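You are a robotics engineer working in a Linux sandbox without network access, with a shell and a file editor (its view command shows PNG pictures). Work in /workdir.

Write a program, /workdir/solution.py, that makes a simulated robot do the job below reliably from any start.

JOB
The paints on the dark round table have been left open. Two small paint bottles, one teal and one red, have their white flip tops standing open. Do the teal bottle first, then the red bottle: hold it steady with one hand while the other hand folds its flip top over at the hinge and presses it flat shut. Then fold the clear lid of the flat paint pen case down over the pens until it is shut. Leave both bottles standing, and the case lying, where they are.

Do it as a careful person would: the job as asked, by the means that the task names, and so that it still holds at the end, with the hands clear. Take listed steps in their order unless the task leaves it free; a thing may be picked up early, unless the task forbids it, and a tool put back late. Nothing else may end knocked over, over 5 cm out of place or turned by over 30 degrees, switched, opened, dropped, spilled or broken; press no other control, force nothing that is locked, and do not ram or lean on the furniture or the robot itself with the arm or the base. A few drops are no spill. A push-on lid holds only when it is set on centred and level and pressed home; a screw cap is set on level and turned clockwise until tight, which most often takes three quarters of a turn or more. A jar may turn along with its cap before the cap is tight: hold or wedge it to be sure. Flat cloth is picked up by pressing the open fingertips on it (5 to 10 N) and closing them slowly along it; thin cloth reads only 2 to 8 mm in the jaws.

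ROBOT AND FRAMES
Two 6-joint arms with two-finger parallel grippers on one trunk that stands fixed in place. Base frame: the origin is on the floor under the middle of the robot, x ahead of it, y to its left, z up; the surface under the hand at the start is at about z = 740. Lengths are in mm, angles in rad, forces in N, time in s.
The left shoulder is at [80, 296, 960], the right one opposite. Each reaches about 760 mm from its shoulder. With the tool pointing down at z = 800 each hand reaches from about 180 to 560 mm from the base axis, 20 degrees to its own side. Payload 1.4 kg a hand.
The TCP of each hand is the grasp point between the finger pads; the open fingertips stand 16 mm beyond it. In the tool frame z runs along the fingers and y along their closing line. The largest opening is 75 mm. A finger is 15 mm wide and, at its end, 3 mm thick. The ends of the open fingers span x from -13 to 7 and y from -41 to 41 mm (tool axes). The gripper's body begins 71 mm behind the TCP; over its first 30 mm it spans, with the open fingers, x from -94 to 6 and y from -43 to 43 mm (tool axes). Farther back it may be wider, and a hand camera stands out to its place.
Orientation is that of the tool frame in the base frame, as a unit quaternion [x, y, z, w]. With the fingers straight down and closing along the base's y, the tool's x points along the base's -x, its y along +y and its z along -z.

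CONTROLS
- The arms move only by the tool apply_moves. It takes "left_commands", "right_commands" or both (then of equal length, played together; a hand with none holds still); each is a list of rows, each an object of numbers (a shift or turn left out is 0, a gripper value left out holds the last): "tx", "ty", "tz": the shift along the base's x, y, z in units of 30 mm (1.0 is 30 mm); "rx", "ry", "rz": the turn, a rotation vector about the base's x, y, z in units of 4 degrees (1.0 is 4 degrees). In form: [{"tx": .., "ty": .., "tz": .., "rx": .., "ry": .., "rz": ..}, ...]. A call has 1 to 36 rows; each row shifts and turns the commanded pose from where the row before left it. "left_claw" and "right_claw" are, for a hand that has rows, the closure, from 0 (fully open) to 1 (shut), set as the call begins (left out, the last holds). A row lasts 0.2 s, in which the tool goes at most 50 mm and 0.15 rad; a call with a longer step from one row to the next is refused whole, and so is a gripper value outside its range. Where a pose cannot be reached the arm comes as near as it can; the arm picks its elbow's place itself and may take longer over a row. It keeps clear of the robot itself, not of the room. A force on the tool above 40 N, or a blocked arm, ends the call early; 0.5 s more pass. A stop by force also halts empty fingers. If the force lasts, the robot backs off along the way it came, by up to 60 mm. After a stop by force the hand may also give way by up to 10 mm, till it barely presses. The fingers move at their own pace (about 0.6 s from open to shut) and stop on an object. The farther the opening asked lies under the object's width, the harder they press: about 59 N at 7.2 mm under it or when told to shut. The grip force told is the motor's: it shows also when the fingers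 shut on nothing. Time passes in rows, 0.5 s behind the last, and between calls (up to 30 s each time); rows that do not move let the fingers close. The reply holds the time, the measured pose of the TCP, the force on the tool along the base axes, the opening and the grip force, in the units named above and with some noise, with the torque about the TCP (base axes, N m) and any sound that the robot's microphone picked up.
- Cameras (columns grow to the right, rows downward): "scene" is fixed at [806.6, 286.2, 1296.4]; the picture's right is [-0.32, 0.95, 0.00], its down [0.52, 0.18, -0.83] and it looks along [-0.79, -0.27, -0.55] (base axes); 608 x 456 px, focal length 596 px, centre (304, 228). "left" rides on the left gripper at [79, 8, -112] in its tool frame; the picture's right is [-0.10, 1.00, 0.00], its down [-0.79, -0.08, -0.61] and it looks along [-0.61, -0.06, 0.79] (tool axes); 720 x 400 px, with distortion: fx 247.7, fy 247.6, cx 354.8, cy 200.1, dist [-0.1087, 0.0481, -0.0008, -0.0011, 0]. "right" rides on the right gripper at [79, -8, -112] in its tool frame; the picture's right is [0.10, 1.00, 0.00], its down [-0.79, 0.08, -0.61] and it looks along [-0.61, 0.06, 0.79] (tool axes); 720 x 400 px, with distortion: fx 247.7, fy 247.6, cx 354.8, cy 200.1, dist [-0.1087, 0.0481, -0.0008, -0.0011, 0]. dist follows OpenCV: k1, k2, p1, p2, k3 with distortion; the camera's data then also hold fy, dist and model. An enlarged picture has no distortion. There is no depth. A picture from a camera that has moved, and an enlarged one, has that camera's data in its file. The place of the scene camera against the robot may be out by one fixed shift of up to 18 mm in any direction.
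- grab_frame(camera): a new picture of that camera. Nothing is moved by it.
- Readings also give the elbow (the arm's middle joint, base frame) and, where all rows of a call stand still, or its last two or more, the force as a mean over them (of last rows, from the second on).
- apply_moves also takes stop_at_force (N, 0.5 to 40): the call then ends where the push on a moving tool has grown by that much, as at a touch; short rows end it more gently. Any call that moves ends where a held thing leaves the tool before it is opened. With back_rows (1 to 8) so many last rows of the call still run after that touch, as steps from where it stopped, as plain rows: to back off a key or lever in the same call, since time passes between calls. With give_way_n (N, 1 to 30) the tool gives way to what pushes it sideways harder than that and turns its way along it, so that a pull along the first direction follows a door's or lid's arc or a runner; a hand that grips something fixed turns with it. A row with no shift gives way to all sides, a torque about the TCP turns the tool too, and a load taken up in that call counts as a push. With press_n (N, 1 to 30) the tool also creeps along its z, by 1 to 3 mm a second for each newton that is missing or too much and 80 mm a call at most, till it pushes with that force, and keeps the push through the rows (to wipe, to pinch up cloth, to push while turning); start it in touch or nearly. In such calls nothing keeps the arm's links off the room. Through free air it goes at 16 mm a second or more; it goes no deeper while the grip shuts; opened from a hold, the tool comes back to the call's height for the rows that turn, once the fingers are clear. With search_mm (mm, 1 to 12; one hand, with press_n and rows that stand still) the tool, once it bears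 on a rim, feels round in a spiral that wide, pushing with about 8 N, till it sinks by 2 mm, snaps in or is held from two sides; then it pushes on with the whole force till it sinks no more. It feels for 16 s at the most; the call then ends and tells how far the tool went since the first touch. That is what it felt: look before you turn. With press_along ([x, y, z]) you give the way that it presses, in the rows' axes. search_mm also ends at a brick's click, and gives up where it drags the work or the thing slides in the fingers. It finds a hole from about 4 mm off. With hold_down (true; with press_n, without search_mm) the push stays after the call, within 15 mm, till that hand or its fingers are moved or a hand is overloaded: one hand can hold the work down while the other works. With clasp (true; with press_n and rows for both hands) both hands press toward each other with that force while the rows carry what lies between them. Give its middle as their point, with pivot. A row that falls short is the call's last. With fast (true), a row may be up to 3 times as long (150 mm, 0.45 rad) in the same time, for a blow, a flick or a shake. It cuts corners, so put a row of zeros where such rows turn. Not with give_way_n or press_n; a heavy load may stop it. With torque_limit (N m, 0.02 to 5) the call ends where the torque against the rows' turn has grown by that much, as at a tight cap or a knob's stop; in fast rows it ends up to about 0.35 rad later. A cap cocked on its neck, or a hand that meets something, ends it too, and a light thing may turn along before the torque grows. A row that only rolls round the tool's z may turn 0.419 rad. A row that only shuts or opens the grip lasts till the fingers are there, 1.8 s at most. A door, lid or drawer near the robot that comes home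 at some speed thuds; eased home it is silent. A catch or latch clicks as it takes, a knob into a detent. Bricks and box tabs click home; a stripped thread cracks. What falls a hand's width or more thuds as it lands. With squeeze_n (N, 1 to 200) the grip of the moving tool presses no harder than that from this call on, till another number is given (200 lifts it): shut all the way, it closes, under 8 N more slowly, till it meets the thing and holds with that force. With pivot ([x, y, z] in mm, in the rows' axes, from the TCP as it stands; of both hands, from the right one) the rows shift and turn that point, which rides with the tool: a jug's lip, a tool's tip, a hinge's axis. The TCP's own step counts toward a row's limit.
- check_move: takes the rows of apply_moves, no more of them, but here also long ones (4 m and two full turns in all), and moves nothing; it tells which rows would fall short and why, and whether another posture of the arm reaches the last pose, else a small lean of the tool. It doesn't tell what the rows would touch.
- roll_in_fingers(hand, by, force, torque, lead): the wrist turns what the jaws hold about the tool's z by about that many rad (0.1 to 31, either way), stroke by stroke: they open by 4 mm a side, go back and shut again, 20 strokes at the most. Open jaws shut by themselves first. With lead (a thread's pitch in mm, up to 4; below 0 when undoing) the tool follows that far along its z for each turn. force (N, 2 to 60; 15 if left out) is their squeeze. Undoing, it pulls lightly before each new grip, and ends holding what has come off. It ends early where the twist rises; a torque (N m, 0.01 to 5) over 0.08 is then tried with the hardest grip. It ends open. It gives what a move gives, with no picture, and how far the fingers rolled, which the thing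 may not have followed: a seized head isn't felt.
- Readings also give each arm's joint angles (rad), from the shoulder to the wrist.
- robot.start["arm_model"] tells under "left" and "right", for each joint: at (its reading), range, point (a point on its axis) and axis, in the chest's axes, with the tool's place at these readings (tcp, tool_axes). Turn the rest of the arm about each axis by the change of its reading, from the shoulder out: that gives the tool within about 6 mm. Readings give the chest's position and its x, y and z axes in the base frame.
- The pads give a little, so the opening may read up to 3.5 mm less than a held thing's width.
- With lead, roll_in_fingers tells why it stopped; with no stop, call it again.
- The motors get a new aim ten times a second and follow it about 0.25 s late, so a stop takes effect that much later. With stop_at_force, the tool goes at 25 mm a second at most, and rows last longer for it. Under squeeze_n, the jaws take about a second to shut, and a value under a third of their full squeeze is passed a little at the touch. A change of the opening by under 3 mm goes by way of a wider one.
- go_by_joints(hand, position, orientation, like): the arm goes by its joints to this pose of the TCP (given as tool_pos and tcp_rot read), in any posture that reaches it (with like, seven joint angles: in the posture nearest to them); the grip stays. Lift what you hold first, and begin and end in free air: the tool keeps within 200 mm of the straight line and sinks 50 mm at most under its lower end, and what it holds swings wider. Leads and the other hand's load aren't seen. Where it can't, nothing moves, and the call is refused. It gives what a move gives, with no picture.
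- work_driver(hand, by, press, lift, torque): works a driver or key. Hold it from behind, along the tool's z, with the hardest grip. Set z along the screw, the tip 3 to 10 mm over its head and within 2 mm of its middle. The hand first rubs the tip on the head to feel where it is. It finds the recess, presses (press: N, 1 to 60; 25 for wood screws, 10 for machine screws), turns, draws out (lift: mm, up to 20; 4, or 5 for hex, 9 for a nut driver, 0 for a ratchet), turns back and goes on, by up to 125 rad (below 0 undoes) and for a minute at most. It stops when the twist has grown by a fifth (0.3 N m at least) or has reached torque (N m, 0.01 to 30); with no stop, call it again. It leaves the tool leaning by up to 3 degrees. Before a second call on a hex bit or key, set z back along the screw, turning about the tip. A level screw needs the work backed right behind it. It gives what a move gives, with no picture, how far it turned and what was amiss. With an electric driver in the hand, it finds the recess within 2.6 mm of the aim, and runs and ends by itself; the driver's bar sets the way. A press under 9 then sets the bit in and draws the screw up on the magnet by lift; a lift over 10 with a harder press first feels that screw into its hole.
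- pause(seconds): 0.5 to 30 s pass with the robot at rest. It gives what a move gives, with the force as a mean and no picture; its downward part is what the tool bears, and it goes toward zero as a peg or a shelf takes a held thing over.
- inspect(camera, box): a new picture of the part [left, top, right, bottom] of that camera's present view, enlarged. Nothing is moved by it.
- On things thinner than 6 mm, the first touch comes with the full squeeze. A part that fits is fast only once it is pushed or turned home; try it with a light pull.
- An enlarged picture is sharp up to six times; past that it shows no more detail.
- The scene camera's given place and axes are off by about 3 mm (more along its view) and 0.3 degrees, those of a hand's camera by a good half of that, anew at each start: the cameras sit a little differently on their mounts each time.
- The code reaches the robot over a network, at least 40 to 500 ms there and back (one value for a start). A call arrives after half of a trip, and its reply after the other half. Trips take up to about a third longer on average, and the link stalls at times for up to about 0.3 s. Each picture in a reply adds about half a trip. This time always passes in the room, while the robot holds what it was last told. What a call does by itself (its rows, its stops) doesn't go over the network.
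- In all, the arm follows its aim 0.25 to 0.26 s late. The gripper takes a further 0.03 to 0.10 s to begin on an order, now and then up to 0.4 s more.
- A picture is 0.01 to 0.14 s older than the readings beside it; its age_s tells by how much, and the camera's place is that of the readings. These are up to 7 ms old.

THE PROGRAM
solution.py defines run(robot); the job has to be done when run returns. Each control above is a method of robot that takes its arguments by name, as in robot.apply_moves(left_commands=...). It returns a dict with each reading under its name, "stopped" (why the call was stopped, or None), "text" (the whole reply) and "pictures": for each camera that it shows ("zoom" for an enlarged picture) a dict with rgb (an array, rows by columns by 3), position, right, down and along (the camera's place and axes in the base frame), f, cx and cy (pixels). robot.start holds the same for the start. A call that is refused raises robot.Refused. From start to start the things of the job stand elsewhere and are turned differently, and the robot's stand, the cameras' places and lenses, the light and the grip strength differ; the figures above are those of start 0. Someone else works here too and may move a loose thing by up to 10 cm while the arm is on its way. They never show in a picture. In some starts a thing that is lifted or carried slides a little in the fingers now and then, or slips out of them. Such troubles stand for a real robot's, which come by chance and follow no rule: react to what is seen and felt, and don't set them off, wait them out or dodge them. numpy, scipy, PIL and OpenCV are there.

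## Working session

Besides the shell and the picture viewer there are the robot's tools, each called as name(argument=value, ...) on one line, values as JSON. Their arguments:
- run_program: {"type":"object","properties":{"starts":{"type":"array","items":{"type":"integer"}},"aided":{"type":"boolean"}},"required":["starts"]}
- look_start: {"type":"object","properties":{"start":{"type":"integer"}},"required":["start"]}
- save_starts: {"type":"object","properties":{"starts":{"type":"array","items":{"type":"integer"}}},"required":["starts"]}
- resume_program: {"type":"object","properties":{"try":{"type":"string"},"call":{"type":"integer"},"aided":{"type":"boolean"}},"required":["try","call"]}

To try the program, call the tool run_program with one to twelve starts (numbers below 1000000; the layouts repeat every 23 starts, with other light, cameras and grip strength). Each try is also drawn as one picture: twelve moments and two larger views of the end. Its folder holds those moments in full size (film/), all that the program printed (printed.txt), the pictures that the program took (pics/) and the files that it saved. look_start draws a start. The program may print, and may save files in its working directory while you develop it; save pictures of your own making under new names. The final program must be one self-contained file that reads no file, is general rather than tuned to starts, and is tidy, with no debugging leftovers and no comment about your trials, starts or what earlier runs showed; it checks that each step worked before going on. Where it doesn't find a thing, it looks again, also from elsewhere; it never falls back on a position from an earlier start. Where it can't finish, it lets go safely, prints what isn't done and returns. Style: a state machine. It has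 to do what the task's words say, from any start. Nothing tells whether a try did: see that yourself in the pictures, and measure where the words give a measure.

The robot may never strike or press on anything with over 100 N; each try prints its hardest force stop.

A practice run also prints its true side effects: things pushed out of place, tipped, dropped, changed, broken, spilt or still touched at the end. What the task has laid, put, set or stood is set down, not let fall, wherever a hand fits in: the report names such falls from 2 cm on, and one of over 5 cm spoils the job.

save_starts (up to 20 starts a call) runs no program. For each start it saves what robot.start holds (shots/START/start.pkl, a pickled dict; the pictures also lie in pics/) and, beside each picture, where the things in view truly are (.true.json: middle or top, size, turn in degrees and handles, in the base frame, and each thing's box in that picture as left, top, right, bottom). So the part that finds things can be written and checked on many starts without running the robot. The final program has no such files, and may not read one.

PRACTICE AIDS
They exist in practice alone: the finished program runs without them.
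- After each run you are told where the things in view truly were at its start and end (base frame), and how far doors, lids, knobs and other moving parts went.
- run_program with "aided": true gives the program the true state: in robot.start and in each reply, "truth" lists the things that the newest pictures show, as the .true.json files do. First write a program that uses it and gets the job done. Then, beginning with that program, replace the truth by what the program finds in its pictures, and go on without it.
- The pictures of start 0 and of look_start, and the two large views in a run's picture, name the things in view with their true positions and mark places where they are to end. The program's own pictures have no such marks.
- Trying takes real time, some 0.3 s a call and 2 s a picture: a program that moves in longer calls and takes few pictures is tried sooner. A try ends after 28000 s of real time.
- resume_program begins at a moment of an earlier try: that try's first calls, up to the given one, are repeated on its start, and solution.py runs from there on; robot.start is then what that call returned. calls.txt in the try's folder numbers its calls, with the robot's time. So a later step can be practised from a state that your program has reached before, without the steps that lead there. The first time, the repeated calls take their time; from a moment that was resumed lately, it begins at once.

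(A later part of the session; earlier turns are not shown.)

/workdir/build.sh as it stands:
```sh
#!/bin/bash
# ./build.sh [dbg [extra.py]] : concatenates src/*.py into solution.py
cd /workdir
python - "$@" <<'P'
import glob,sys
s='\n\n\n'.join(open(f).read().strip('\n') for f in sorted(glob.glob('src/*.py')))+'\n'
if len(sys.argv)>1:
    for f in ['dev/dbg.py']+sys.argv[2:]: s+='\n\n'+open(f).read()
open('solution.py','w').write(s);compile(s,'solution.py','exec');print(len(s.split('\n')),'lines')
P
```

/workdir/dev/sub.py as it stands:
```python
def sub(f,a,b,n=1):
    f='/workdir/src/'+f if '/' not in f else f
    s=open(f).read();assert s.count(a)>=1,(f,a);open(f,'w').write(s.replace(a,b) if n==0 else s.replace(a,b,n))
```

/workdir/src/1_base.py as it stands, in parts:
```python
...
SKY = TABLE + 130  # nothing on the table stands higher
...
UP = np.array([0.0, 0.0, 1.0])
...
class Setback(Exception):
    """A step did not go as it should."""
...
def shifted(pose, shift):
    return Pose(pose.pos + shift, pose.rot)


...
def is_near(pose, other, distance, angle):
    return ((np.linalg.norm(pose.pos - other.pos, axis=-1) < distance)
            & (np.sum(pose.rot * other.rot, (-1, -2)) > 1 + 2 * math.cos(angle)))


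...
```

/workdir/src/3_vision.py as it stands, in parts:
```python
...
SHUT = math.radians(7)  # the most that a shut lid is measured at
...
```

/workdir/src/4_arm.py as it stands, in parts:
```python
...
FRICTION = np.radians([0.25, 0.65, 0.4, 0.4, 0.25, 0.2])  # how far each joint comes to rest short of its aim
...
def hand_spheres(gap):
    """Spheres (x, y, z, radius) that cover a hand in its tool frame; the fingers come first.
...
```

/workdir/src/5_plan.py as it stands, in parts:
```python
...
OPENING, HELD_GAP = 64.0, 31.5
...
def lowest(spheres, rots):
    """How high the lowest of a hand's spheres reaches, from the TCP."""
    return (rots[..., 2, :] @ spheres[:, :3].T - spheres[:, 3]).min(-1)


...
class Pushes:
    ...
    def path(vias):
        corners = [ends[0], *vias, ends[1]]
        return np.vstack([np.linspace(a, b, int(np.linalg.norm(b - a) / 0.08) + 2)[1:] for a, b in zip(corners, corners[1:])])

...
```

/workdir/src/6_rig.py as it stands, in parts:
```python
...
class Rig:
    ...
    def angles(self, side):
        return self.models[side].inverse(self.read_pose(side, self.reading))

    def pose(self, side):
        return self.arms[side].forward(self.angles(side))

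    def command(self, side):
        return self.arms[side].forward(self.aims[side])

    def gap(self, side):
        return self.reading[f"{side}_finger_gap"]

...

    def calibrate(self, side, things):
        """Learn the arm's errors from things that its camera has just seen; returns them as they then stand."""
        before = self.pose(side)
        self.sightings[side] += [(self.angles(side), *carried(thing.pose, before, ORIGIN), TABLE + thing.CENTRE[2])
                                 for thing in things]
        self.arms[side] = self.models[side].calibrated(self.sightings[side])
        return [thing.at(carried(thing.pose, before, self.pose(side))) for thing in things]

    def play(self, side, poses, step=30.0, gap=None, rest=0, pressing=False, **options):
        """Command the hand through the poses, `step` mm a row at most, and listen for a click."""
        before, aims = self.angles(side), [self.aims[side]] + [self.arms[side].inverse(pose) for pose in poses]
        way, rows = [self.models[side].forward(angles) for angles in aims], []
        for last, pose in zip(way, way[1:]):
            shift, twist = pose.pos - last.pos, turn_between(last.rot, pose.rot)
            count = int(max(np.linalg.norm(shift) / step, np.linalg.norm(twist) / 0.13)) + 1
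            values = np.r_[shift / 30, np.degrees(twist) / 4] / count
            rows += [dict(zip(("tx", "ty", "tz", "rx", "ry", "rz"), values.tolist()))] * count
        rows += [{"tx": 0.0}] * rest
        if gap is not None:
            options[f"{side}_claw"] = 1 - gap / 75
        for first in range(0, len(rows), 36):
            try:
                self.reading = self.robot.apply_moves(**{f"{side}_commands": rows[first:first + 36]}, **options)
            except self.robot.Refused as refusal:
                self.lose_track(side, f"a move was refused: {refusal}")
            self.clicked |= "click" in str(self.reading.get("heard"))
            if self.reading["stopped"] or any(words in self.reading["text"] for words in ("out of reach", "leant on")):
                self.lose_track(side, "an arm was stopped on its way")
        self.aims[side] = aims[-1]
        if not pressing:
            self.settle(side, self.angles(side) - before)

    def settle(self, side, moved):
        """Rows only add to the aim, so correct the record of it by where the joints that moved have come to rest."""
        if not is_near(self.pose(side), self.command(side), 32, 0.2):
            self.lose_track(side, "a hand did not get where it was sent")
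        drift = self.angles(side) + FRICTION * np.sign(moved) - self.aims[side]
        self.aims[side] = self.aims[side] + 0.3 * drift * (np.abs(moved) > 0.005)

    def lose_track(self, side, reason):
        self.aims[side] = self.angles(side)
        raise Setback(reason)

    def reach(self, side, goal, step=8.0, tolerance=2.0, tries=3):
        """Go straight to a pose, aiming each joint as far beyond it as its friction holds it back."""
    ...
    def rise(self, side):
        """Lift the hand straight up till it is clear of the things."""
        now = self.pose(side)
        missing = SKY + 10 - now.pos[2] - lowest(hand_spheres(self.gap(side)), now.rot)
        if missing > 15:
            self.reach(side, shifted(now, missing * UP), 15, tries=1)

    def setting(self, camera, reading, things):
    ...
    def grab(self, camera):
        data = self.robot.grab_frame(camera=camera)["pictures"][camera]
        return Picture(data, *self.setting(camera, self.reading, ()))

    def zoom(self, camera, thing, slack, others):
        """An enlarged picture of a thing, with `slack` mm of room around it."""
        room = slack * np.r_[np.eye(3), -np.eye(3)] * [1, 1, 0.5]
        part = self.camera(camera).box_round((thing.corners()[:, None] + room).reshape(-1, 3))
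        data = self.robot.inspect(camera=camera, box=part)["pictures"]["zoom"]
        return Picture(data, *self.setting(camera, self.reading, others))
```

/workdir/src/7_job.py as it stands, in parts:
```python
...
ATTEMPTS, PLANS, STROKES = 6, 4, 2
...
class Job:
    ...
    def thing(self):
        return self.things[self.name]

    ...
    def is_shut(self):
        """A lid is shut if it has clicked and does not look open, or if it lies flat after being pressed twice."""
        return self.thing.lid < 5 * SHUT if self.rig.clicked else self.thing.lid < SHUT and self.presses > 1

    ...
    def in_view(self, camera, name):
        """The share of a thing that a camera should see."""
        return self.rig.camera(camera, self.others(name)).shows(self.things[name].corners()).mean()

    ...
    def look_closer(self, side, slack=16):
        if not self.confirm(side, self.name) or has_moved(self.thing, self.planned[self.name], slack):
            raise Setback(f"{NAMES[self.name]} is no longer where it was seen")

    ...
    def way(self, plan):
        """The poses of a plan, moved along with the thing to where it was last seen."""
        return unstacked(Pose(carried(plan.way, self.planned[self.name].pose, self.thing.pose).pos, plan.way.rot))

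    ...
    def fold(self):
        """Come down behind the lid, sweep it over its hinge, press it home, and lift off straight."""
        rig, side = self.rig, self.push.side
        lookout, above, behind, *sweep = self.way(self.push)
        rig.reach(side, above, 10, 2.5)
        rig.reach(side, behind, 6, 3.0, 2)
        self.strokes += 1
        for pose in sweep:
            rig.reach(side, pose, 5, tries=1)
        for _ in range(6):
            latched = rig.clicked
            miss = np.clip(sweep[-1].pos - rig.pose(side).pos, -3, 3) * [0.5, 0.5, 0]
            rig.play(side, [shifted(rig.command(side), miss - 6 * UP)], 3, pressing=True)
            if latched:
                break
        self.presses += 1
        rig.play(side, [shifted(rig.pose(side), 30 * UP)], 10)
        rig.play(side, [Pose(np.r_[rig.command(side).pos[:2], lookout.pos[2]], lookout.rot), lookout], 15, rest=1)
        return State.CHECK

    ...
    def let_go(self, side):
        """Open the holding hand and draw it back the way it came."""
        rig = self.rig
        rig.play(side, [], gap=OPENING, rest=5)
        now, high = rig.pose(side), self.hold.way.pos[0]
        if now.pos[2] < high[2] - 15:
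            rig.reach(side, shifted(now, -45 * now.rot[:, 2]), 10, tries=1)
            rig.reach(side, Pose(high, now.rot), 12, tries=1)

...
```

```bash
cd /workdir && python - <<'E'
import sys;sys.path.insert(0,'dev')
from sub import sub
sub('6_rig.py','''    def calibrate(self''','''    def headroom(self, side):
        """How far the hand is above the highest thing."""
        now = self.pose(side)
        return now.pos[2] + lowest(hand_spheres(self.gap(side)), now.rot) - SKY

    def listen(self, reply):
        self.clicked |= "click" in str(reply.get("heard"))
        return reply

    def calibrate(self''')
sub('6_rig.py','''`step` mm a row at most, and listen for a click."""''','''`step` mm a row at most."""''')
sub('6_rig.py','''            try:
                self.reading = self.robot.apply_moves(**{f"{side}_commands": rows[first:first + 36]}, **options)
            except self.robot.Refused as refusal:
                self.lose_track(side, f"a move was refused: {refusal}")
            self.clicked |= "click" in str(self.reading.get("heard"))
''','''            options[f"{side}_commands"] = rows[first:first + 36]
            try:
                self.reading = self.listen(self.robot.apply_moves(**options))
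            except self.robot.Refused as refusal:
                self.lose_track(side, f"a move was refused: {refusal}")
''')
sub('6_rig.py','''        """Rows only add to the aim, so correct the record of it by where the joints that moved have come to rest."""
        if not is_near(self.pose(side), self.command(side), 32, 0.2):
            self.lose_track(side, "a hand did not get where it was sent")
        drift = self.angles(side) + FRICTION * np.sign(moved) - self.aims[side]
        self.aims[side] = self.aims[side] + 0.3 * drift * (np.abs(moved) > 0.005)
''','''        """Rows only add to the aim, so in free air correct the record of it by where the joints come to rest."""
        if self.headroom(side) > -20:
            drift = self.angles(side) + FRICTION * np.sign(moved) - self.aims[side]
            self.aims[side] = self.aims[side] + 0.4 * drift * (np.abs(moved) > 0.005)
        if not is_near(self.pose(side), self.command(side), 32, 0.2):
            raise Setback("a hand did not get where it was sent")
''')
sub('6_rig.py','''        now = self.pose(side)
        missing = SKY + 10 - now.pos[2] - lowest(hand_spheres(self.gap(side)), now.rot)
        if missing > 15:
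            self.reach(side, shifted(now, missing * UP), 15, tries=1)
''','''        if self.headroom(side) < -5:
            self.reach(side, shifted(self.pose(side), (10 - self.headroom(side)) * UP), 15, tries=1)
''')
sub('6_rig.py','self.robot.grab_frame(camera=camera)["pictures"]','self.listen(self.robot.grab_frame(camera=camera))["pictures"]')
sub('6_rig.py','self.robot.inspect(camera=camera, box=part)["pictures"]','self.listen(self.robot.inspect(camera=camera, box=part))["pictures"]')
sub('7_job.py','''or if it lies flat after being pressed twice."""
        return self.thing.lid < 5 * SHUT if self.rig.clicked else self.thing.lid < SHUT and self.presses > 1''','''or if it stays flat after pressing upon pressing."""
        return self.thing.lid < 2 * SHUT if self.rig.clicked else self.thing.lid < SHUT and self.presses > STROKES''')
sub('7_job.py','rig.play(side, [], gap=OPENING, rest=5)','rig.play(side, [rig.pose(side)], gap=OPENING, rest=5)')
sub('7_job.py','''        lookout, above, behind, *sweep = self.way(self.push)
        rig.reach(side, above, 10, 2.5)
''','''        rig.reach(side, self.way(self.push)[1], 10, 2.5)
        if not self.hold and self.in_view(side, self.name) > 0.3:
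            self.look_closer(side, 30)
        lookout, _, behind, *sweep = self.way(self.push)
''')
E
./build.sh dbg
```

```text
1310 lines
```

run_program(starts=[93,94,95,96,97,99,100,101,107,112])

```text
start 93: the program ran to its end; ended at 199 s after 94 calls; force stops 0; side effects: none; picture: runs/013_start93/film.png
truly, at the start (base frame, mm): paint bottle middle [488.0, -57.0, 788.0], turned -91.0 degrees; paint bottle flip top middle [508.0, -58.0, 850.0], turned to 110.0 degrees (shut 0.0, open 150.0); paint bottle middle [326.0, -161.0, 788.0], turned -151.0 degrees; paint bottle flip top middle [336.0, -179.0, 850.0], turned to 110.0 degrees (shut 0.0, open 150.0); paint pen case lid middle [314.0, -54.0, 793.0], turned to 120.0 degrees (shut 0.0, open 170.0); paint pen middle [300.0, 39.0, 749.0], turned -172.0 degrees; paint pen middle [302.0, 27.0, 749.0], turned -172.0 degrees; paint pen middle [304.0, 16.0, 749.0], turned -172.0 degrees; paint pen middle [306.0, 4.0, 749.0], turned -172.0 degrees; paint pen case middle [305.0, 10.0, 747.0], turned -172.0 degrees; paint pen middle [307.0, -8.0, 749.0], turned -172.0 degrees; paint pen middle [309.0, -20.0, 749.0], turned -172.0 degrees; alphabet pad middle [337.0, 261.0, 747.0], turned -127.0 degrees; lettering booklet middle [297.0, 311.0, 752.0], turned -109.0 degrees; wiggle eye bag middle [551.0, 44.0, 763.0], turned -169.0 degrees; paint palette middle [505.0, -179.0, 746.0], turned 180.0 degrees
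truly, at the end (base frame, mm): paint bottle middle [489.0, -58.0, 788.0], turned -92.0 degrees; paint bottle flip top middle [489.0, -58.0, 840.0], turned to -0.0 degrees (shut 0.0, open 150.0); paint bottle middle [324.0, -161.0, 788.0], turned -151.0 degrees; paint bottle flip top middle [324.0, -160.0, 840.0], turned to -0.0 degrees (shut 0.0, open 150.0); paint pen case lid middle [304.0, 10.0, 756.0], turned to -0.0 degrees (shut 0.0, open 170.0); lettering booklet middle [297.0, 311.0, 752.0], turned -109.0 degrees; stencil pad middle [281.0, 352.0, 742.0], turned -167.0 degrees; alphabet pad middle [337.0, 261.0, 747.0], turned -127.0 degrees; black tape weaving middle [473.0, 348.0, 742.0], turned -85.0 degrees; paint pen middle [300.0, 40.0, 749.0], turned -172.0 degrees; wooden tag middle [465.0, 526.0, 746.0], turned -159.0 degrees; paint palette middle [505.0, -179.0, 746.0], turned 180.0 degrees; wooden tag middle [465.0, 526.0, 742.0], turned -139.0 degrees; paint pen middle [302.0, 28.0, 749.0], turned -172.0 degrees; paint pen middle [309.0, -20.0, 749.0], turned -172.0 degrees; paint pen middle [304.0, 16.0, 749.0], turned -172.0 degrees
truly, parts that move: paint bottle flip top turns from 0 (shut) to 150 (open) degrees: 110 at the start, 110 to 110 on the way, 110 at the end; paint bottle flip top turns from 0 (shut) to 150 (open) degrees: 110 at the start, 110 to 110 on the way, 110 at the end; paint pen case lid turns from 0 (shut) to 170 (open) degrees: 120 at the start, -0 to 120 on the way, -0 at the end; paint bottle flip top turns from 0 (shut) to 150 (open) degrees: 110 at the start, 110 to 110 on the way, 110 at the end; paint bottle flip top turns from 0 (shut) to 150 (open) degrees: 110 at the start, -0 to 110 on the way, -0 at the end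; paint bottle flip top turns from 0 (shut) to 150 (open) degrees: 0 at the start, 0 to 0 on the way, -0 at the end; paint bottle flip top turns from 0 (shut) to 150 (open) degrees: 110 at the start, 110 to 110 on the way, 110 at the end; paint bottle flip top turns from 0 (shut) to 150 (open) degrees: 110 at the start, 0 to 110 on the way, -0 at the end
Both flip tops and the pen case are shut.

start 94: the program ran to its end; ended at 182 s after 90 calls; force stops 0; side effects: none; picture: runs/013_start94/film.png
truly, at the start (base frame, mm): paint bottle middle [430.0, 50.0, 788.0], turned 180.0 degrees; paint bottle flip top middle [430.0, 30.0, 850.0], turned to 110.0 degrees (shut 0.0, open 150.0); paint bottle middle [378.0, -138.0, 788.0], turned 61.0 degrees; paint bottle flip top middle [360.0, -128.0, 850.0], turned to 110.0 degrees (shut 0.0, open 150.0); paint pen case lid middle [314.0, -54.0, 793.0], turned to 120.0 degrees (shut 0.0, open 170.0); stencil pad middle [281.0, 352.0, 742.0], turned -167.0 degrees; lettering booklet middle [297.0, 311.0, 752.0], turned -109.0 degrees; alphabet pad middle [337.0, 261.0, 747.0], turned -127.0 degrees; paint pen middle [309.0, -20.0, 749.0], turned -172.0 degrees; wooden tag middle [465.0, 526.0, 746.0], turned -159.0 degrees; wooden tag middle [465.0, 526.0, 742.0], turned -139.0 degrees; paint pen middle [307.0, -8.0, 749.0], turned -172.0 degrees; black tape weaving middle [473.0, 348.0, 742.0], turned -85.0 degrees; paint pen middle [306.0, 4.0, 749.0], turned -172.0 degrees; paint pen middle [304.0, 16.0, 749.0], turned -172.0 degrees; paint pen case middle [305.0, 10.0, 747.0], turned -172.0 degrees
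truly, at the end (base frame, mm): paint bottle middle [429.0, 50.0, 788.0], turned -180.0 degrees; paint bottle flip top middle [429.0, 50.0, 840.0], turned to -0.0 degrees (shut 0.0, open 150.0); paint bottle middle [377.0, -138.0, 788.0], turned 61.0 degrees; paint bottle flip top middle [378.0, -138.0, 840.0], turned to -0.0 degrees (shut 0.0, open 150.0); paint pen case lid middle [305.0, 10.0, 756.0], turned to -0.0 degrees (shut 0.0, open 170.0); lettering booklet middle [297.0, 311.0, 752.0], turned -109.0 degrees; stencil pad middle [281.0, 352.0, 742.0], turned -167.0 degrees; alphabet pad middle [337.0, 261.0, 747.0], turned -127.0 degrees; black tape weaving middle [473.0, 348.0, 742.0], turned -85.0 degrees; paint pen middle [300.0, 40.0, 749.0], turned -171.0 degrees; wooden tag middle [465.0, 526.0, 746.0], turned -159.0 degrees; wooden tag middle [465.0, 526.0, 742.0], turned -139.0 degrees; paint palette middle [505.0, -179.0, 746.0], turned 180.0 degrees; paint pen middle [302.0, 28.0, 749.0], turned -171.0 degrees; paint pen middle [304.0, 16.0, 749.0], turned -171.0 degrees; paint pen middle [309.0, -20.0, 749.0], turned -171.0 degrees
truly, parts that move: paint bottle flip top turns from 0 (shut) to 150 (open) degrees: 110 at the start, -0 to 110 on the way, -0 at the end; paint bottle flip top turns from 0 (shut) to 150 (open) degrees: 110 at the start, 110 to 110 on the way, 110 at the end; paint pen case lid turns from 0 (shut) to 170 (open) degrees: 120 at the start, -0 to 120 on the way, -0 at the end; paint bottle flip top turns from 0 (shut) to 150 (open) degrees: -0 at the start, -0 to -0 on the way, -0 at the end; paint bottle flip top turns from 0 (shut) to 150 (open) degrees: -0 at the start, -0 to -0 on the way, -0 at the end; paint bottle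 flip top turns from 0 (shut) to 150 (open) degrees: 110 at the start, 0 to 110 on the way, 0 at the end; paint bottle flip top turns from 0 (shut) to 150 (open) degrees: -0 at the start, -0 to -0 on the way, -0 at the end
Both flip tops and the pen case are shut.

start 95: the program ran to its end; ended at 193 s after 91 calls; force stops 0; side effects: none; picture: runs/013_start95/film.png
truly, at the start (base frame, mm): paint bottle middle [430.0, 50.0, 788.0], turned 180.0 degrees; paint bottle flip top middle [430.0, 30.0, 850.0], turned to 110.0 degrees (shut 0.0, open 150.0); paint bottle middle [309.0, -120.0, 788.0], turned -6.0 degrees; paint bottle flip top middle [311.0, -100.0, 850.0], turned to 110.0 degrees (shut 0.0, open 150.0); paint pen case lid middle [314.0, -54.0, 793.0], turned to 120.0 degrees (shut 0.0, open 170.0); paint pen middle [309.0, -20.0, 749.0], turned -172.0 degrees; paint pen middle [307.0, -8.0, 749.0], turned -172.0 degrees; paint pen middle [306.0, 4.0, 749.0], turned -172.0 degrees; paint pen middle [304.0, 16.0, 749.0], turned -172.0 degrees; paint pen case middle [305.0, 10.0, 747.0], turned -172.0 degrees; paint pen middle [302.0, 27.0, 749.0], turned -172.0 degrees; paint pen middle [300.0, 39.0, 749.0], turned -172.0 degrees; stencil pad middle [281.0, 352.0, 742.0], turned -167.0 degrees; lettering booklet middle [297.0, 311.0, 752.0], turned -109.0 degrees; paint palette middle [505.0, -179.0, 746.0], turned 180.0 degrees; alphabet pad middle [337.0, 261.0, 747.0], turned -127.0 degrees
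truly, at the end (base frame, mm): paint bottle middle [426.0, 50.0, 788.0], turned -180.0 degrees; paint bottle flip top middle [426.0, 50.0, 840.0], turned to -0.0 degrees (shut 0.0, open 150.0); paint bottle middle [306.0, -120.0, 788.0], turned -7.0 degrees; paint bottle flip top middle [306.0, -120.0, 840.0], turned to -0.0 degrees (shut 0.0, open 150.0); paint pen case lid middle [304.0, 11.0, 756.0], turned to -0.0 degrees (shut 0.0, open 170.0); lettering booklet middle [297.0, 311.0, 752.0], turned -109.0 degrees; stencil pad middle [281.0, 352.0, 742.0], turned -167.0 degrees; alphabet pad middle [337.0, 261.0, 747.0], turned -127.0 degrees; black tape weaving middle [473.0, 348.0, 742.0], turned -85.0 degrees; paint pen middle [300.0, 40.0, 749.0], turned -171.0 degrees; wooden tag middle [465.0, 526.0, 746.0], turned -159.0 degrees; wooden tag middle [465.0, 526.0, 742.0], turned -139.0 degrees; paint palette middle [505.0, -179.0, 746.0], turned 180.0 degrees; paint pen middle [302.0, 28.0, 749.0], turned -171.0 degrees; paint pen middle [304.0, 16.0, 749.0], turned -171.0 degrees; paint pen middle [309.0, -20.0, 749.0], turned -171.0 degrees
truly, parts that move: paint bottle flip top turns from 0 (shut) to 150 (open) degrees: 110 at the start, 110 to 110 on the way, 110 at the end; paint bottle flip top turns from 0 (shut) to 150 (open) degrees: 110 at the start, 110 to 110 on the way, 110 at the end; paint pen case lid turns from 0 (shut) to 170 (open) degrees: 120 at the start, -0 to 120 on the way, -0 at the end; paint bottle flip top turns from 0 (shut) to 150 (open) degrees: -0 at the start, -0 to -0 on the way, -0 at the end; paint bottle flip top turns from 0 (shut) to 150 (open) degrees: 110 at the start, -0 to 110 on the way, -0 at the end; paint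 bottle flip top turns from 0 (shut) to 150 (open) degrees: -0 at the start, -0 to -0 on the way, -0 at the end; paint bottle flip top turns from 0 (shut) to 150 (open) degrees: 110 at the start, -0 to 110 on the way, -0 at the end; paint bottle flip top turns from 0 (shut) to 150 (open) degrees: 110 at the start, -0 to 110 on the way, -0 at the end
Both flip tops and the pen case are shut.

start 96: the program ran to its end; ended at 226 s after 107 calls; force stops 0; side effects: none; picture: runs/013_start96/film.png
truly, at the start (base frame, mm): paint bottle middle [430.0, 50.0, 788.0], turned 180.0 degrees; paint bottle flip top middle [430.0, 30.0, 850.0], turned to 110.0 degrees (shut 0.0, open 150.0); paint bottle middle [321.0, -119.0, 788.0], turned 29.0 degrees; paint bottle flip top middle [311.0, -101.0, 850.0], turned to 110.0 degrees (shut 0.0, open 150.0); paint pen case lid middle [314.0, -54.0, 793.0], turned to 120.0 degrees (shut 0.0, open 170.0); paint pen middle [300.0, 39.0, 749.0], turned -172.0 degrees; paint pen middle [302.0, 27.0, 749.0], turned -172.0 degrees; paint pen middle [304.0, 16.0, 749.0], turned -172.0 degrees; paint pen middle [306.0, 4.0, 749.0], turned -172.0 degrees; paint pen case middle [305.0, 10.0, 747.0], turned -172.0 degrees; paint pen middle [307.0, -8.0, 749.0], turned -172.0 degrees; paint pen middle [309.0, -20.0, 749.0], turned -172.0 degrees; paint palette middle [505.0, -179.0, 746.0], turned 180.0 degrees; alphabet pad middle [337.0, 261.0, 747.0], turned -127.0 degrees; lettering booklet middle [297.0, 311.0, 752.0], turned -109.0 degrees; wiggle eye bag middle [551.0, 44.0, 763.0], turned -169.0 degrees
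truly, at the end (base frame, mm): paint bottle middle [429.0, 50.0, 788.0], turned 180.0 degrees; paint bottle flip top middle [429.0, 50.0, 840.0], turned to -0.0 degrees (shut 0.0, open 150.0); paint bottle middle [321.0, -119.0, 788.0], turned 29.0 degrees; paint bottle flip top middle [321.0, -119.0, 840.0], turned to -0.0 degrees (shut 0.0, open 150.0); paint pen case lid middle [305.0, 11.0, 756.0], turned to -0.0 degrees (shut 0.0, open 170.0); lettering booklet middle [297.0, 311.0, 752.0], turned -109.0 degrees; stencil pad middle [281.0, 352.0, 742.0], turned -167.0 degrees; alphabet pad middle [337.0, 261.0, 747.0], turned -127.0 degrees; black tape weaving middle [473.0, 348.0, 742.0], turned -85.0 degrees; wooden tag middle [465.0, 526.0, 746.0], turned -159.0 degrees; paint pen middle [300.0, 40.0, 749.0], turned -172.0 degrees; wooden tag middle [465.0, 526.0, 742.0], turned -139.0 degrees; paint palette middle [505.0, -179.0, 746.0], turned 180.0 degrees; paint pen middle [302.0, 28.0, 749.0], turned -172.0 degrees; paint pen middle [309.0, -20.0, 749.0], turned -172.0 degrees; paint pen middle [304.0, 16.0, 749.0], turned -172.0 degrees
truly, parts that move: paint bottle flip top turns from 0 (shut) to 150 (open) degrees: 110 at the start, 110 to 110 on the way, 110 at the end; paint bottle flip top turns from 0 (shut) to 150 (open) degrees: 110 at the start, -0 to 110 on the way, -0 at the end; paint pen case lid turns from 0 (shut) to 170 (open) degrees: 120 at the start, -0 to 120 on the way, -0 at the end; paint bottle flip top turns from 0 (shut) to 150 (open) degrees: -0 at the start, -0 to -0 on the way, -0 at the end; paint bottle flip top turns from 0 (shut) to 150 (open) degrees: 110 at the start, -0 to 110 on the way, -0 at the end; paint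 bottle flip top turns from 0 (shut) to 150 (open) degrees: 86.7 at the start, -0 to 86.7 on the way, -0 at the end; paint bottle flip top turns from 0 (shut) to 150 (open) degrees: 110 at the start, -0 to 110 on the way, -0 at the end
t28.1 TROUBLE the teal bottle's flip top is no longer where it was seen
Both flip tops and the pen case are shut.

start 97: the program ran to its end; ended at 199 s after 87 calls; force stops 0; side effects: none; picture: runs/013_start97/film.png
truly, at the start (base frame, mm): paint bottle middle [401.0, 143.0, 788.0], turned 179.0 degrees; paint bottle flip top middle [401.0, 123.0, 850.0], turned to 110.0 degrees (shut 0.0, open 150.0); paint bottle middle [327.0, -75.0, 788.0], turned -87.0 degrees; paint bottle flip top middle [347.0, -74.0, 850.0], turned to 110.0 degrees (shut 0.0, open 150.0); paint pen case lid middle [314.0, -4.0, 793.0], turned to 120.0 degrees (shut 0.0, open 170.0); paint pen middle [300.0, 89.0, 749.0], turned -172.0 degrees; paint pen middle [302.0, 78.0, 749.0], turned -172.0 degrees; paint pen middle [304.0, 66.0, 749.0], turned -172.0 degrees; paint pen middle [306.0, 54.0, 749.0], turned -172.0 degrees; paint pen case middle [305.0, 60.0, 747.0], turned -172.0 degrees; paint pen middle [307.0, 42.0, 749.0], turned -172.0 degrees; paint pen middle [309.0, 30.0, 749.0], turned -172.0 degrees; alphabet pad middle [337.0, 311.0, 747.0], turned -127.0 degrees; lettering booklet middle [297.0, 361.0, 752.0], turned -108.0 degrees; paint palette middle [505.0, -129.0, 746.0], turned 180.0 degrees; stencil pad middle [281.0, 402.0, 742.0], turned -167.0 degrees
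truly, at the end (base frame, mm): paint bottle middle [400.0, 143.0, 788.0], turned 180.0 degrees; paint bottle flip top middle [400.0, 144.0, 840.0], turned to -0.0 degrees (shut 0.0, open 150.0); paint bottle middle [327.0, -75.0, 788.0], turned -87.0 degrees; paint bottle flip top middle [326.0, -75.0, 840.0], turned to -0.0 degrees (shut 0.0, open 150.0); paint pen case lid middle [304.0, 61.0, 756.0], turned to -0.0 degrees (shut 0.0, open 170.0); lettering booklet middle [297.0, 361.0, 752.0], turned -108.0 degrees; alphabet pad middle [337.0, 311.0, 747.0], turned -127.0 degrees; stencil pad middle [281.0, 402.0, 742.0], turned -167.0 degrees; black tape weaving middle [473.0, 398.0, 742.0], turned -85.0 degrees; paint pen middle [300.0, 90.0, 749.0], turned -171.0 degrees; paint pen middle [302.0, 78.0, 749.0], turned -171.0 degrees; paint pen middle [304.0, 66.0, 749.0], turned -171.0 degrees; paint pen case middle [304.0, 60.0, 747.0], turned -171.0 degrees; paint pen middle [305.0, 54.0, 749.0], turned -171.0 degrees; paint pen middle [307.0, 43.0, 749.0], turned -171.0 degrees; paint pen middle [309.0, 31.0, 749.0], turned -171.0 degrees
truly, parts that move: paint bottle flip top turns from 0 (shut) to 150 (open) degrees: 110 at the start, -0 to 110 on the way, -0 at the end; paint bottle flip top turns from 0 (shut) to 150 (open) degrees: 110 at the start, -0 to 110 on the way, -0 at the end; paint pen case lid turns from 0 (shut) to 170 (open) degrees: 120 at the start, -0 to 120 on the way, -0 at the end; paint bottle flip top turns from 0 (shut) to 150 (open) degrees: 110 at the start, -0 to 110 on the way, -0 at the end; paint bottle flip top turns from 0 (shut) to 150 (open) degrees: 110 at the start, 110 to 110 on the way, 110 at the end; paint bottle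 flip top turns from 0 (shut) to 150 (open) degrees: -0 at the start, -0 to -0 on the way, -0 at the end
Both flip tops and the pen case are shut.

start 99: the program ran to its end; ended at 206 s after 90 calls; force stops 0; side effects: none; picture: runs/013_start99/film.png
truly, at the start (base frame, mm): paint bottle middle [430.0, 100.0, 788.0], turned 180.0 degrees; paint bottle flip top middle [430.0, 80.0, 850.0], turned to 110.0 degrees (shut 0.0, open 150.0); paint bottle middle [354.0, -116.0, 788.0], turned -112.0 degrees; paint bottle flip top middle [373.0, -124.0, 850.0], turned to 110.0 degrees (shut 0.0, open 150.0); paint pen case lid middle [314.0, -4.0, 793.0], turned to 120.0 degrees (shut 0.0, open 170.0); paint pen middle [300.0, 89.0, 749.0], turned -172.0 degrees; paint pen middle [302.0, 77.0, 749.0], turned -172.0 degrees; paint pen middle [304.0, 66.0, 749.0], turned -172.0 degrees; paint pen middle [306.0, 54.0, 749.0], turned -172.0 degrees; paint pen case middle [305.0, 60.0, 747.0], turned -172.0 degrees; paint pen middle [307.0, 42.0, 749.0], turned -172.0 degrees; paint pen middle [309.0, 30.0, 749.0], turned -172.0 degrees; alphabet pad middle [337.0, 311.0, 747.0], turned -127.0 degrees; lettering booklet middle [297.0, 361.0, 752.0], turned -109.0 degrees; paint palette middle [505.0, -129.0, 746.0], turned 180.0 degrees; stencil pad middle [281.0, 402.0, 742.0], turned -167.0 degrees
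truly, at the end (base frame, mm): paint bottle middle [428.0, 100.0, 788.0], turned 180.0 degrees; paint bottle flip top middle [428.0, 100.0, 840.0], turned to -0.0 degrees (shut 0.0, open 150.0); paint bottle middle [353.0, -116.0, 788.0], turned -112.0 degrees; paint bottle flip top middle [352.0, -116.0, 840.0], turned to -0.0 degrees (shut 0.0, open 150.0); paint pen case lid middle [305.0, 60.0, 756.0], turned to -0.0 degrees (shut 0.0, open 170.0); lettering booklet middle [297.0, 361.0, 752.0], turned -109.0 degrees; alphabet pad middle [337.0, 311.0, 747.0], turned -127.0 degrees; stencil pad middle [281.0, 402.0, 742.0], turned -167.0 degrees; black tape weaving middle [473.0, 398.0, 742.0], turned -85.0 degrees; paint pen middle [300.0, 89.0, 749.0], turned -171.0 degrees; paint pen middle [302.0, 78.0, 749.0], turned -171.0 degrees; paint pen middle [304.0, 66.0, 749.0], turned -171.0 degrees; paint pen case middle [305.0, 60.0, 747.0], turned -171.0 degrees; paint pen middle [306.0, 54.0, 749.0], turned -171.0 degrees; paint pen middle [307.0, 42.0, 749.0], turned -171.0 degrees; paint pen middle [309.0, 30.0, 749.0], turned -171.0 degrees
truly, parts that move: paint bottle flip top turns from 0 (shut) to 150 (open) degrees: 110 at the start, 110 to 110 on the way, 110 at the end; paint bottle flip top turns from 0 (shut) to 150 (open) degrees: 110 at the start, 110 to 110 on the way, 110 at the end; paint pen case lid turns from 0 (shut) to 170 (open) degrees: 120 at the start, -0 to 120 on the way, -0 at the end; paint bottle flip top turns from 0 (shut) to 150 (open) degrees: -0 at the start, -0 to -0 on the way, -0 at the end; paint bottle flip top turns from 0 (shut) to 150 (open) degrees: 110 at the start, -0 to 110 on the way, -0 at the end; paint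 bottle flip top turns from 0 (shut) to 150 (open) degrees: -0 at the start, -0 to -0 on the way, -0 at the end; paint bottle flip top turns from 0 (shut) to 150 (open) degrees: -0 at the start, -0 to -0 on the way, -0 at the end; paint bottle flip top turns from 0 (shut) to 150 (open) degrees: 110 at the start, -0 to 110 on the way, -0 at the end
Both flip tops and the pen case are shut.

start 100: the program ran to its end; ended at 190 s after 93 calls; force stops 0; side effects: none; picture: runs/013_start100/film.png
truly, at the start (base frame, mm): paint bottle middle [430.0, 100.0, 788.0], turned 180.0 degrees; paint bottle flip top middle [430.0, 80.0, 850.0], turned to 110.0 degrees (shut 0.0, open 150.0); paint bottle middle [367.0, -152.0, 788.0], turned 115.0 degrees; paint bottle flip top middle [349.0, -161.0, 850.0], turned to 110.0 degrees (shut 0.0, open 150.0); paint pen case lid middle [314.0, -4.0, 793.0], turned to 120.0 degrees (shut 0.0, open 170.0); stencil pad middle [281.0, 402.0, 742.0], turned -167.0 degrees; lettering booklet middle [297.0, 361.0, 752.0], turned -109.0 degrees; paint pen middle [309.0, 30.0, 749.0], turned -172.0 degrees; paint pen middle [307.0, 42.0, 749.0], turned -172.0 degrees; alphabet pad middle [337.0, 311.0, 747.0], turned -127.0 degrees; paint pen middle [306.0, 54.0, 749.0], turned -172.0 degrees; paint pen middle [304.0, 66.0, 749.0], turned -172.0 degrees; paint pen case middle [305.0, 60.0, 747.0], turned -172.0 degrees; paint pen middle [302.0, 77.0, 749.0], turned -172.0 degrees; paint palette middle [505.0, -129.0, 746.0], turned 180.0 degrees; paint pen middle [300.0, 89.0, 749.0], turned -172.0 degrees
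truly, at the end (base frame, mm): paint bottle middle [428.0, 99.0, 788.0], turned 180.0 degrees; paint bottle flip top middle [428.0, 100.0, 840.0], turned to -0.0 degrees (shut 0.0, open 150.0); paint bottle middle [366.0, -152.0, 788.0], turned 115.0 degrees; paint bottle flip top middle [366.0, -152.0, 840.0], turned to -0.0 degrees (shut 0.0, open 150.0); paint pen case lid middle [305.0, 60.0, 756.0], turned to -0.0 degrees (shut 0.0, open 170.0); lettering booklet middle [297.0, 361.0, 752.0], turned -109.0 degrees; alphabet pad middle [337.0, 311.0, 747.0], turned -127.0 degrees; stencil pad middle [281.0, 402.0, 742.0], turned -167.0 degrees; black tape weaving middle [473.0, 398.0, 742.0], turned -85.0 degrees; paint pen middle [300.0, 89.0, 749.0], turned -172.0 degrees; paint pen middle [302.0, 78.0, 749.0], turned -172.0 degrees; paint pen middle [304.0, 66.0, 749.0], turned -172.0 degrees; paint pen case middle [305.0, 60.0, 747.0], turned -172.0 degrees; paint pen middle [306.0, 54.0, 749.0], turned -172.0 degrees; paint pen middle [307.0, 42.0, 749.0], turned -172.0 degrees; paint pen middle [309.0, 30.0, 749.0], turned -172.0 degrees
truly, parts that move: paint bottle flip top turns from 0 (shut) to 150 (open) degrees: 110 at the start, 110 to 110 on the way, 110 at the end; paint bottle flip top turns from 0 (shut) to 150 (open) degrees: 110 at the start, 110 to 110 on the way, 110 at the end; paint pen case lid turns from 0 (shut) to 170 (open) degrees: 120 at the start, -0 to 120 on the way, -0 at the end; paint bottle flip top turns from 0 (shut) to 150 (open) degrees: -0 at the start, -0 to -0 on the way, -0 at the end; paint bottle flip top turns from 0 (shut) to 150 (open) degrees: 110 at the start, -0 to 110 on the way, -0 at the end; paint bottle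 flip top turns from 0 (shut) to 150 (open) degrees: -0 at the start, -0 to -0 on the way, -0 at the end; paint bottle flip top turns from 0 (shut) to 150 (open) degrees: 110 at the start, -0 to 110 on the way, -0 at the end; paint bottle flip top turns from 0 (shut) to 150 (open) degrees: 110 at the start, -0 to 110 on the way, -0 at the end
Both flip tops and the pen case are shut.

start 101: the program ran to its end; ended at 183 s after 92 calls; force stops 0; side effects: none; picture: runs/013_start101/film.png
truly, at the start (base frame, mm): paint bottle middle [430.0, 100.0, 788.0], turned 180.0 degrees; paint bottle flip top middle [430.0, 80.0, 850.0], turned to 110.0 degrees (shut 0.0, open 150.0); paint bottle middle [312.0, -77.0, 788.0], turned -117.0 degrees; paint bottle flip top middle [330.0, -86.0, 850.0], turned to 110.0 degrees (shut 0.0, open 150.0); paint pen case lid middle [314.0, -4.0, 793.0], turned to 120.0 degrees (shut 0.0, open 170.0); paint pen middle [300.0, 89.0, 749.0], turned -172.0 degrees; alphabet pad middle [337.0, 311.0, 747.0], turned -127.0 degrees; paint pen middle [302.0, 77.0, 749.0], turned -172.0 degrees; paint pen middle [309.0, 30.0, 749.0], turned -172.0 degrees; paint pen middle [304.0, 66.0, 749.0], turned -172.0 degrees; paint pen middle [307.0, 42.0, 749.0], turned -172.0 degrees; paint pen middle [306.0, 54.0, 749.0], turned -172.0 degrees; paint pen case middle [305.0, 60.0, 747.0], turned -172.0 degrees; lettering booklet middle [297.0, 361.0, 752.0], turned -109.0 degrees; paint palette middle [505.0, -129.0, 746.0], turned 180.0 degrees; stencil pad middle [281.0, 402.0, 742.0], turned -167.0 degrees
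truly, at the end (base frame, mm): paint bottle middle [425.0, 99.0, 788.0], turned 179.0 degrees; paint bottle flip top middle [425.0, 100.0, 840.0], turned to -0.0 degrees (shut 0.0, open 150.0); paint bottle middle [313.0, -77.0, 788.0], turned -118.0 degrees; paint bottle flip top middle [313.0, -77.0, 840.0], turned to -0.0 degrees (shut 0.0, open 150.0); paint pen case lid middle [304.0, 61.0, 756.0], turned to -0.0 degrees (shut 0.0, open 170.0); lettering booklet middle [297.0, 361.0, 752.0], turned -109.0 degrees; alphabet pad middle [337.0, 311.0, 747.0], turned -127.0 degrees; stencil pad middle [281.0, 402.0, 742.0], turned -167.0 degrees; black tape weaving middle [473.0, 398.0, 742.0], turned -85.0 degrees; paint pen middle [300.0, 90.0, 749.0], turned -171.0 degrees; paint pen middle [302.0, 78.0, 749.0], turned -171.0 degrees; paint pen middle [304.0, 66.0, 749.0], turned -171.0 degrees; paint pen case middle [304.0, 60.0, 747.0], turned -171.0 degrees; paint pen middle [305.0, 54.0, 749.0], turned -171.0 degrees; paint pen middle [307.0, 42.0, 749.0], turned -171.0 degrees; paint pen middle [309.0, 30.0, 749.0], turned -171.0 degrees
truly, parts that move: paint bottle flip top turns from 0 (shut) to 150 (open) degrees: 110 at the start, 110 to 110 on the way, 110 at the end; paint bottle flip top turns from 0 (shut) to 150 (open) degrees: 110 at the start, -0 to 110 on the way, -0 at the end; paint pen case lid turns from 0 (shut) to 170 (open) degrees: 120 at the start, -0 to 120 on the way, -0 at the end; paint bottle flip top turns from 0 (shut) to 150 (open) degrees: -0 at the start, -0 to -0 on the way, -0 at the end; paint bottle flip top turns from 0 (shut) to 150 (open) degrees: 110 at the start, -0 to 110 on the way, -0 at the end; paint bottle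 flip top turns from 0 (shut) to 150 (open) degrees: 110 at the start, 110 to 110 on the way, 110 at the end; paint bottle flip top turns from 0 (shut) to 150 (open) degrees: 110 at the start, 110 to 110 on the way, 110 at the end; paint bottle flip top turns from 0 (shut) to 150 (open) degrees: -0 at the start, -0 to -0 on the way, -0 at the end
Both flip tops and the pen case are shut.

start 107: the program ran to its end; ended at 212 s after 99 calls; force stops 0; side effects: none; picture: runs/013_start107/film.png
truly, at the start (base frame, mm): paint bottle middle [430.0, 50.0, 788.0], turned 180.0 degrees; paint bottle flip top middle [430.0, 30.0, 850.0], turned to 110.0 degrees (shut 0.0, open 150.0); paint bottle middle [376.0, -140.0, 788.0], turned 120.0 degrees; paint bottle flip top middle [359.0, -150.0, 850.0], turned to 110.0 degrees (shut 0.0, open 150.0); paint pen case lid middle [314.0, -54.0, 793.0], turned to 120.0 degrees (shut 0.0, open 170.0); stencil pad middle [281.0, 352.0, 742.0], turned -167.0 degrees; lettering booklet middle [297.0, 311.0, 752.0], turned -109.0 degrees; paint pen middle [309.0, -20.0, 749.0], turned -172.0 degrees; paint pen middle [307.0, -8.0, 749.0], turned -172.0 degrees; paint pen middle [306.0, 4.0, 749.0], turned -172.0 degrees; paint pen middle [304.0, 16.0, 749.0], turned -172.0 degrees; paint pen case middle [305.0, 10.0, 747.0], turned -172.0 degrees; paint pen middle [302.0, 27.0, 749.0], turned -172.0 degrees; paint pen middle [300.0, 39.0, 749.0], turned -172.0 degrees; alphabet pad middle [337.0, 261.0, 747.0], turned -127.0 degrees; wooden tag middle [465.0, 526.0, 746.0], turned -159.0 degrees
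truly, at the end (base frame, mm): paint bottle middle [431.0, 49.0, 788.0], turned -179.0 degrees; paint bottle flip top middle [431.0, 50.0, 840.0], turned to -0.0 degrees (shut 0.0, open 150.0); paint bottle middle [380.0, -140.0, 788.0], turned 121.0 degrees; paint bottle flip top middle [380.0, -139.0, 840.0], turned to -0.0 degrees (shut 0.0, open 150.0); paint pen case lid middle [304.0, 11.0, 756.0], turned to -0.0 degrees (shut 0.0, open 170.0); lettering booklet middle [297.0, 311.0, 752.0], turned -109.0 degrees; stencil pad middle [281.0, 352.0, 742.0], turned -167.0 degrees; alphabet pad middle [337.0, 261.0, 747.0], turned -127.0 degrees; black tape weaving middle [473.0, 348.0, 742.0], turned -85.0 degrees; wooden tag middle [465.0, 526.0, 746.0], turned -159.0 degrees; paint pen middle [300.0, 40.0, 749.0], turned -171.0 degrees; paint palette middle [505.0, -179.0, 746.0], turned 180.0 degrees; wooden tag middle [465.0, 526.0, 742.0], turned -139.0 degrees; paint pen middle [302.0, 28.0, 749.0], turned -171.0 degrees; paint pen middle [309.0, -20.0, 749.0], turned -171.0 degrees; paint pen middle [304.0, 16.0, 749.0], turned -171.0 degrees
truly, parts that move: paint bottle flip top turns from 0 (shut) to 150 (open) degrees: 110 at the start, 110 to 110 on the way, 110 at the end; paint bottle flip top turns from 0 (shut) to 150 (open) degrees: 110 at the start, 110 to 110 on the way, 110 at the end; paint pen case lid turns from 0 (shut) to 170 (open) degrees: 120 at the start, -0 to 120 on the way, -0 at the end; paint bottle flip top turns from 0 (shut) to 150 (open) degrees: 110 at the start, -0 to 110 on the way, -0 at the end; paint bottle flip top turns from 0 (shut) to 150 (open) degrees: 110 at the start, -0 to 110 on the way, -0 at the end;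 paint bottle flip top turns from 0 (shut) to 150 (open) degrees: 110 at the start, -0 to 110 on the way, -0 at the end
Both flip tops and the pen case are shut.

start 112: the program ran to its end; ended at 208 s after 96 calls; force stops 0; side effects: none; picture: runs/013_start112/film.png
truly, at the start (base frame, mm): paint bottle middle [404.0, 197.0, 788.0], turned 11.0 degrees; paint bottle flip top middle [400.0, 217.0, 850.0], turned to 110.0 degrees (shut 0.0, open 150.0); paint bottle middle [362.0, -70.0, 788.0], turned 73.0 degrees; paint bottle flip top middle [343.0, -64.0, 850.0], turned to 110.0 degrees (shut 0.0, open 150.0); paint pen case lid middle [314.0, 46.0, 793.0], turned to 120.0 degrees (shut 0.0, open 170.0); paint pen middle [300.0, 139.0, 749.0], turned -172.0 degrees; paint pen middle [302.0, 128.0, 749.0], turned -172.0 degrees; paint pen middle [304.0, 116.0, 749.0], turned -172.0 degrees; paint pen middle [306.0, 104.0, 749.0], turned -172.0 degrees; paint pen case middle [305.0, 110.0, 747.0], turned -172.0 degrees; paint pen middle [307.0, 92.0, 749.0], turned -172.0 degrees; paint pen middle [309.0, 80.0, 749.0], turned -172.0 degrees; alphabet pad middle [337.0, 361.0, 747.0], turned -127.0 degrees; lettering booklet middle [297.0, 411.0, 752.0], turned -108.0 degrees; wiggle eye bag middle [551.0, 144.0, 763.0], turned -168.0 degrees; stencil pad middle [281.0, 452.0, 742.0], turned -167.0 degrees
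truly, at the end (base frame, mm): paint bottle middle [404.0, 196.0, 788.0], turned 11.0 degrees; paint bottle flip top middle [404.0, 196.0, 840.0], turned to -0.0 degrees (shut 0.0, open 150.0); paint bottle middle [360.0, -70.0, 788.0], turned 73.0 degrees; paint bottle flip top middle [360.0, -70.0, 840.0], turned to -0.0 degrees (shut 0.0, open 150.0); paint pen case lid middle [305.0, 110.0, 756.0], turned to -0.0 degrees (shut 0.0, open 170.0); lettering booklet middle [297.0, 411.0, 752.0], turned -108.0 degrees; alphabet pad middle [337.0, 361.0, 747.0], turned -127.0 degrees; stencil pad middle [281.0, 452.0, 742.0], turned -167.0 degrees; paint pen middle [300.0, 140.0, 749.0], turned -172.0 degrees; paint pen middle [302.0, 128.0, 749.0], turned -172.0 degrees; paint pen middle [304.0, 116.0, 749.0], turned -172.0 degrees; paint pen case middle [305.0, 110.0, 747.0], turned -172.0 degrees; paint pen middle [306.0, 104.0, 749.0], turned -172.0 degrees; paint pen middle [307.0, 92.0, 749.0], turned -172.0 degrees; paint pen middle [309.0, 80.0, 749.0], turned -172.0 degrees; black tape weaving middle [473.0, 448.0, 742.0], turned -85.0 degrees
truly, parts that move: paint bottle flip top turns from 0 (shut) to 150 (open) degrees: 110 at the start, 110 to 110 on the way, 110 at the end; paint bottle flip top turns from 0 (shut) to 150 (open) degrees: 110 at the start, 110 to 110 on the way, 110 at the end; paint pen case lid turns from 0 (shut) to 170 (open) degrees: 120 at the start, -0 to 120 on the way, -0 at the end; paint bottle flip top turns from 0 (shut) to 150 (open) degrees: 110 at the start, -0 to 110 on the way, -0 at the end; paint bottle flip top turns from 0 (shut) to 150 (open) degrees: 110 at the start, -0 to 110 on the way, -0 at the end; paint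 bottle flip top turns from 0 (shut) to 150 (open) degrees: -0 at the start, -0 to -0 on the way, -0 at the end; paint bottle flip top turns from 0 (shut) to 150 (open) degrees: -0 at the start, -0 to -0 on the way, -0 at the end
Both flip tops and the pen case are shut.
```

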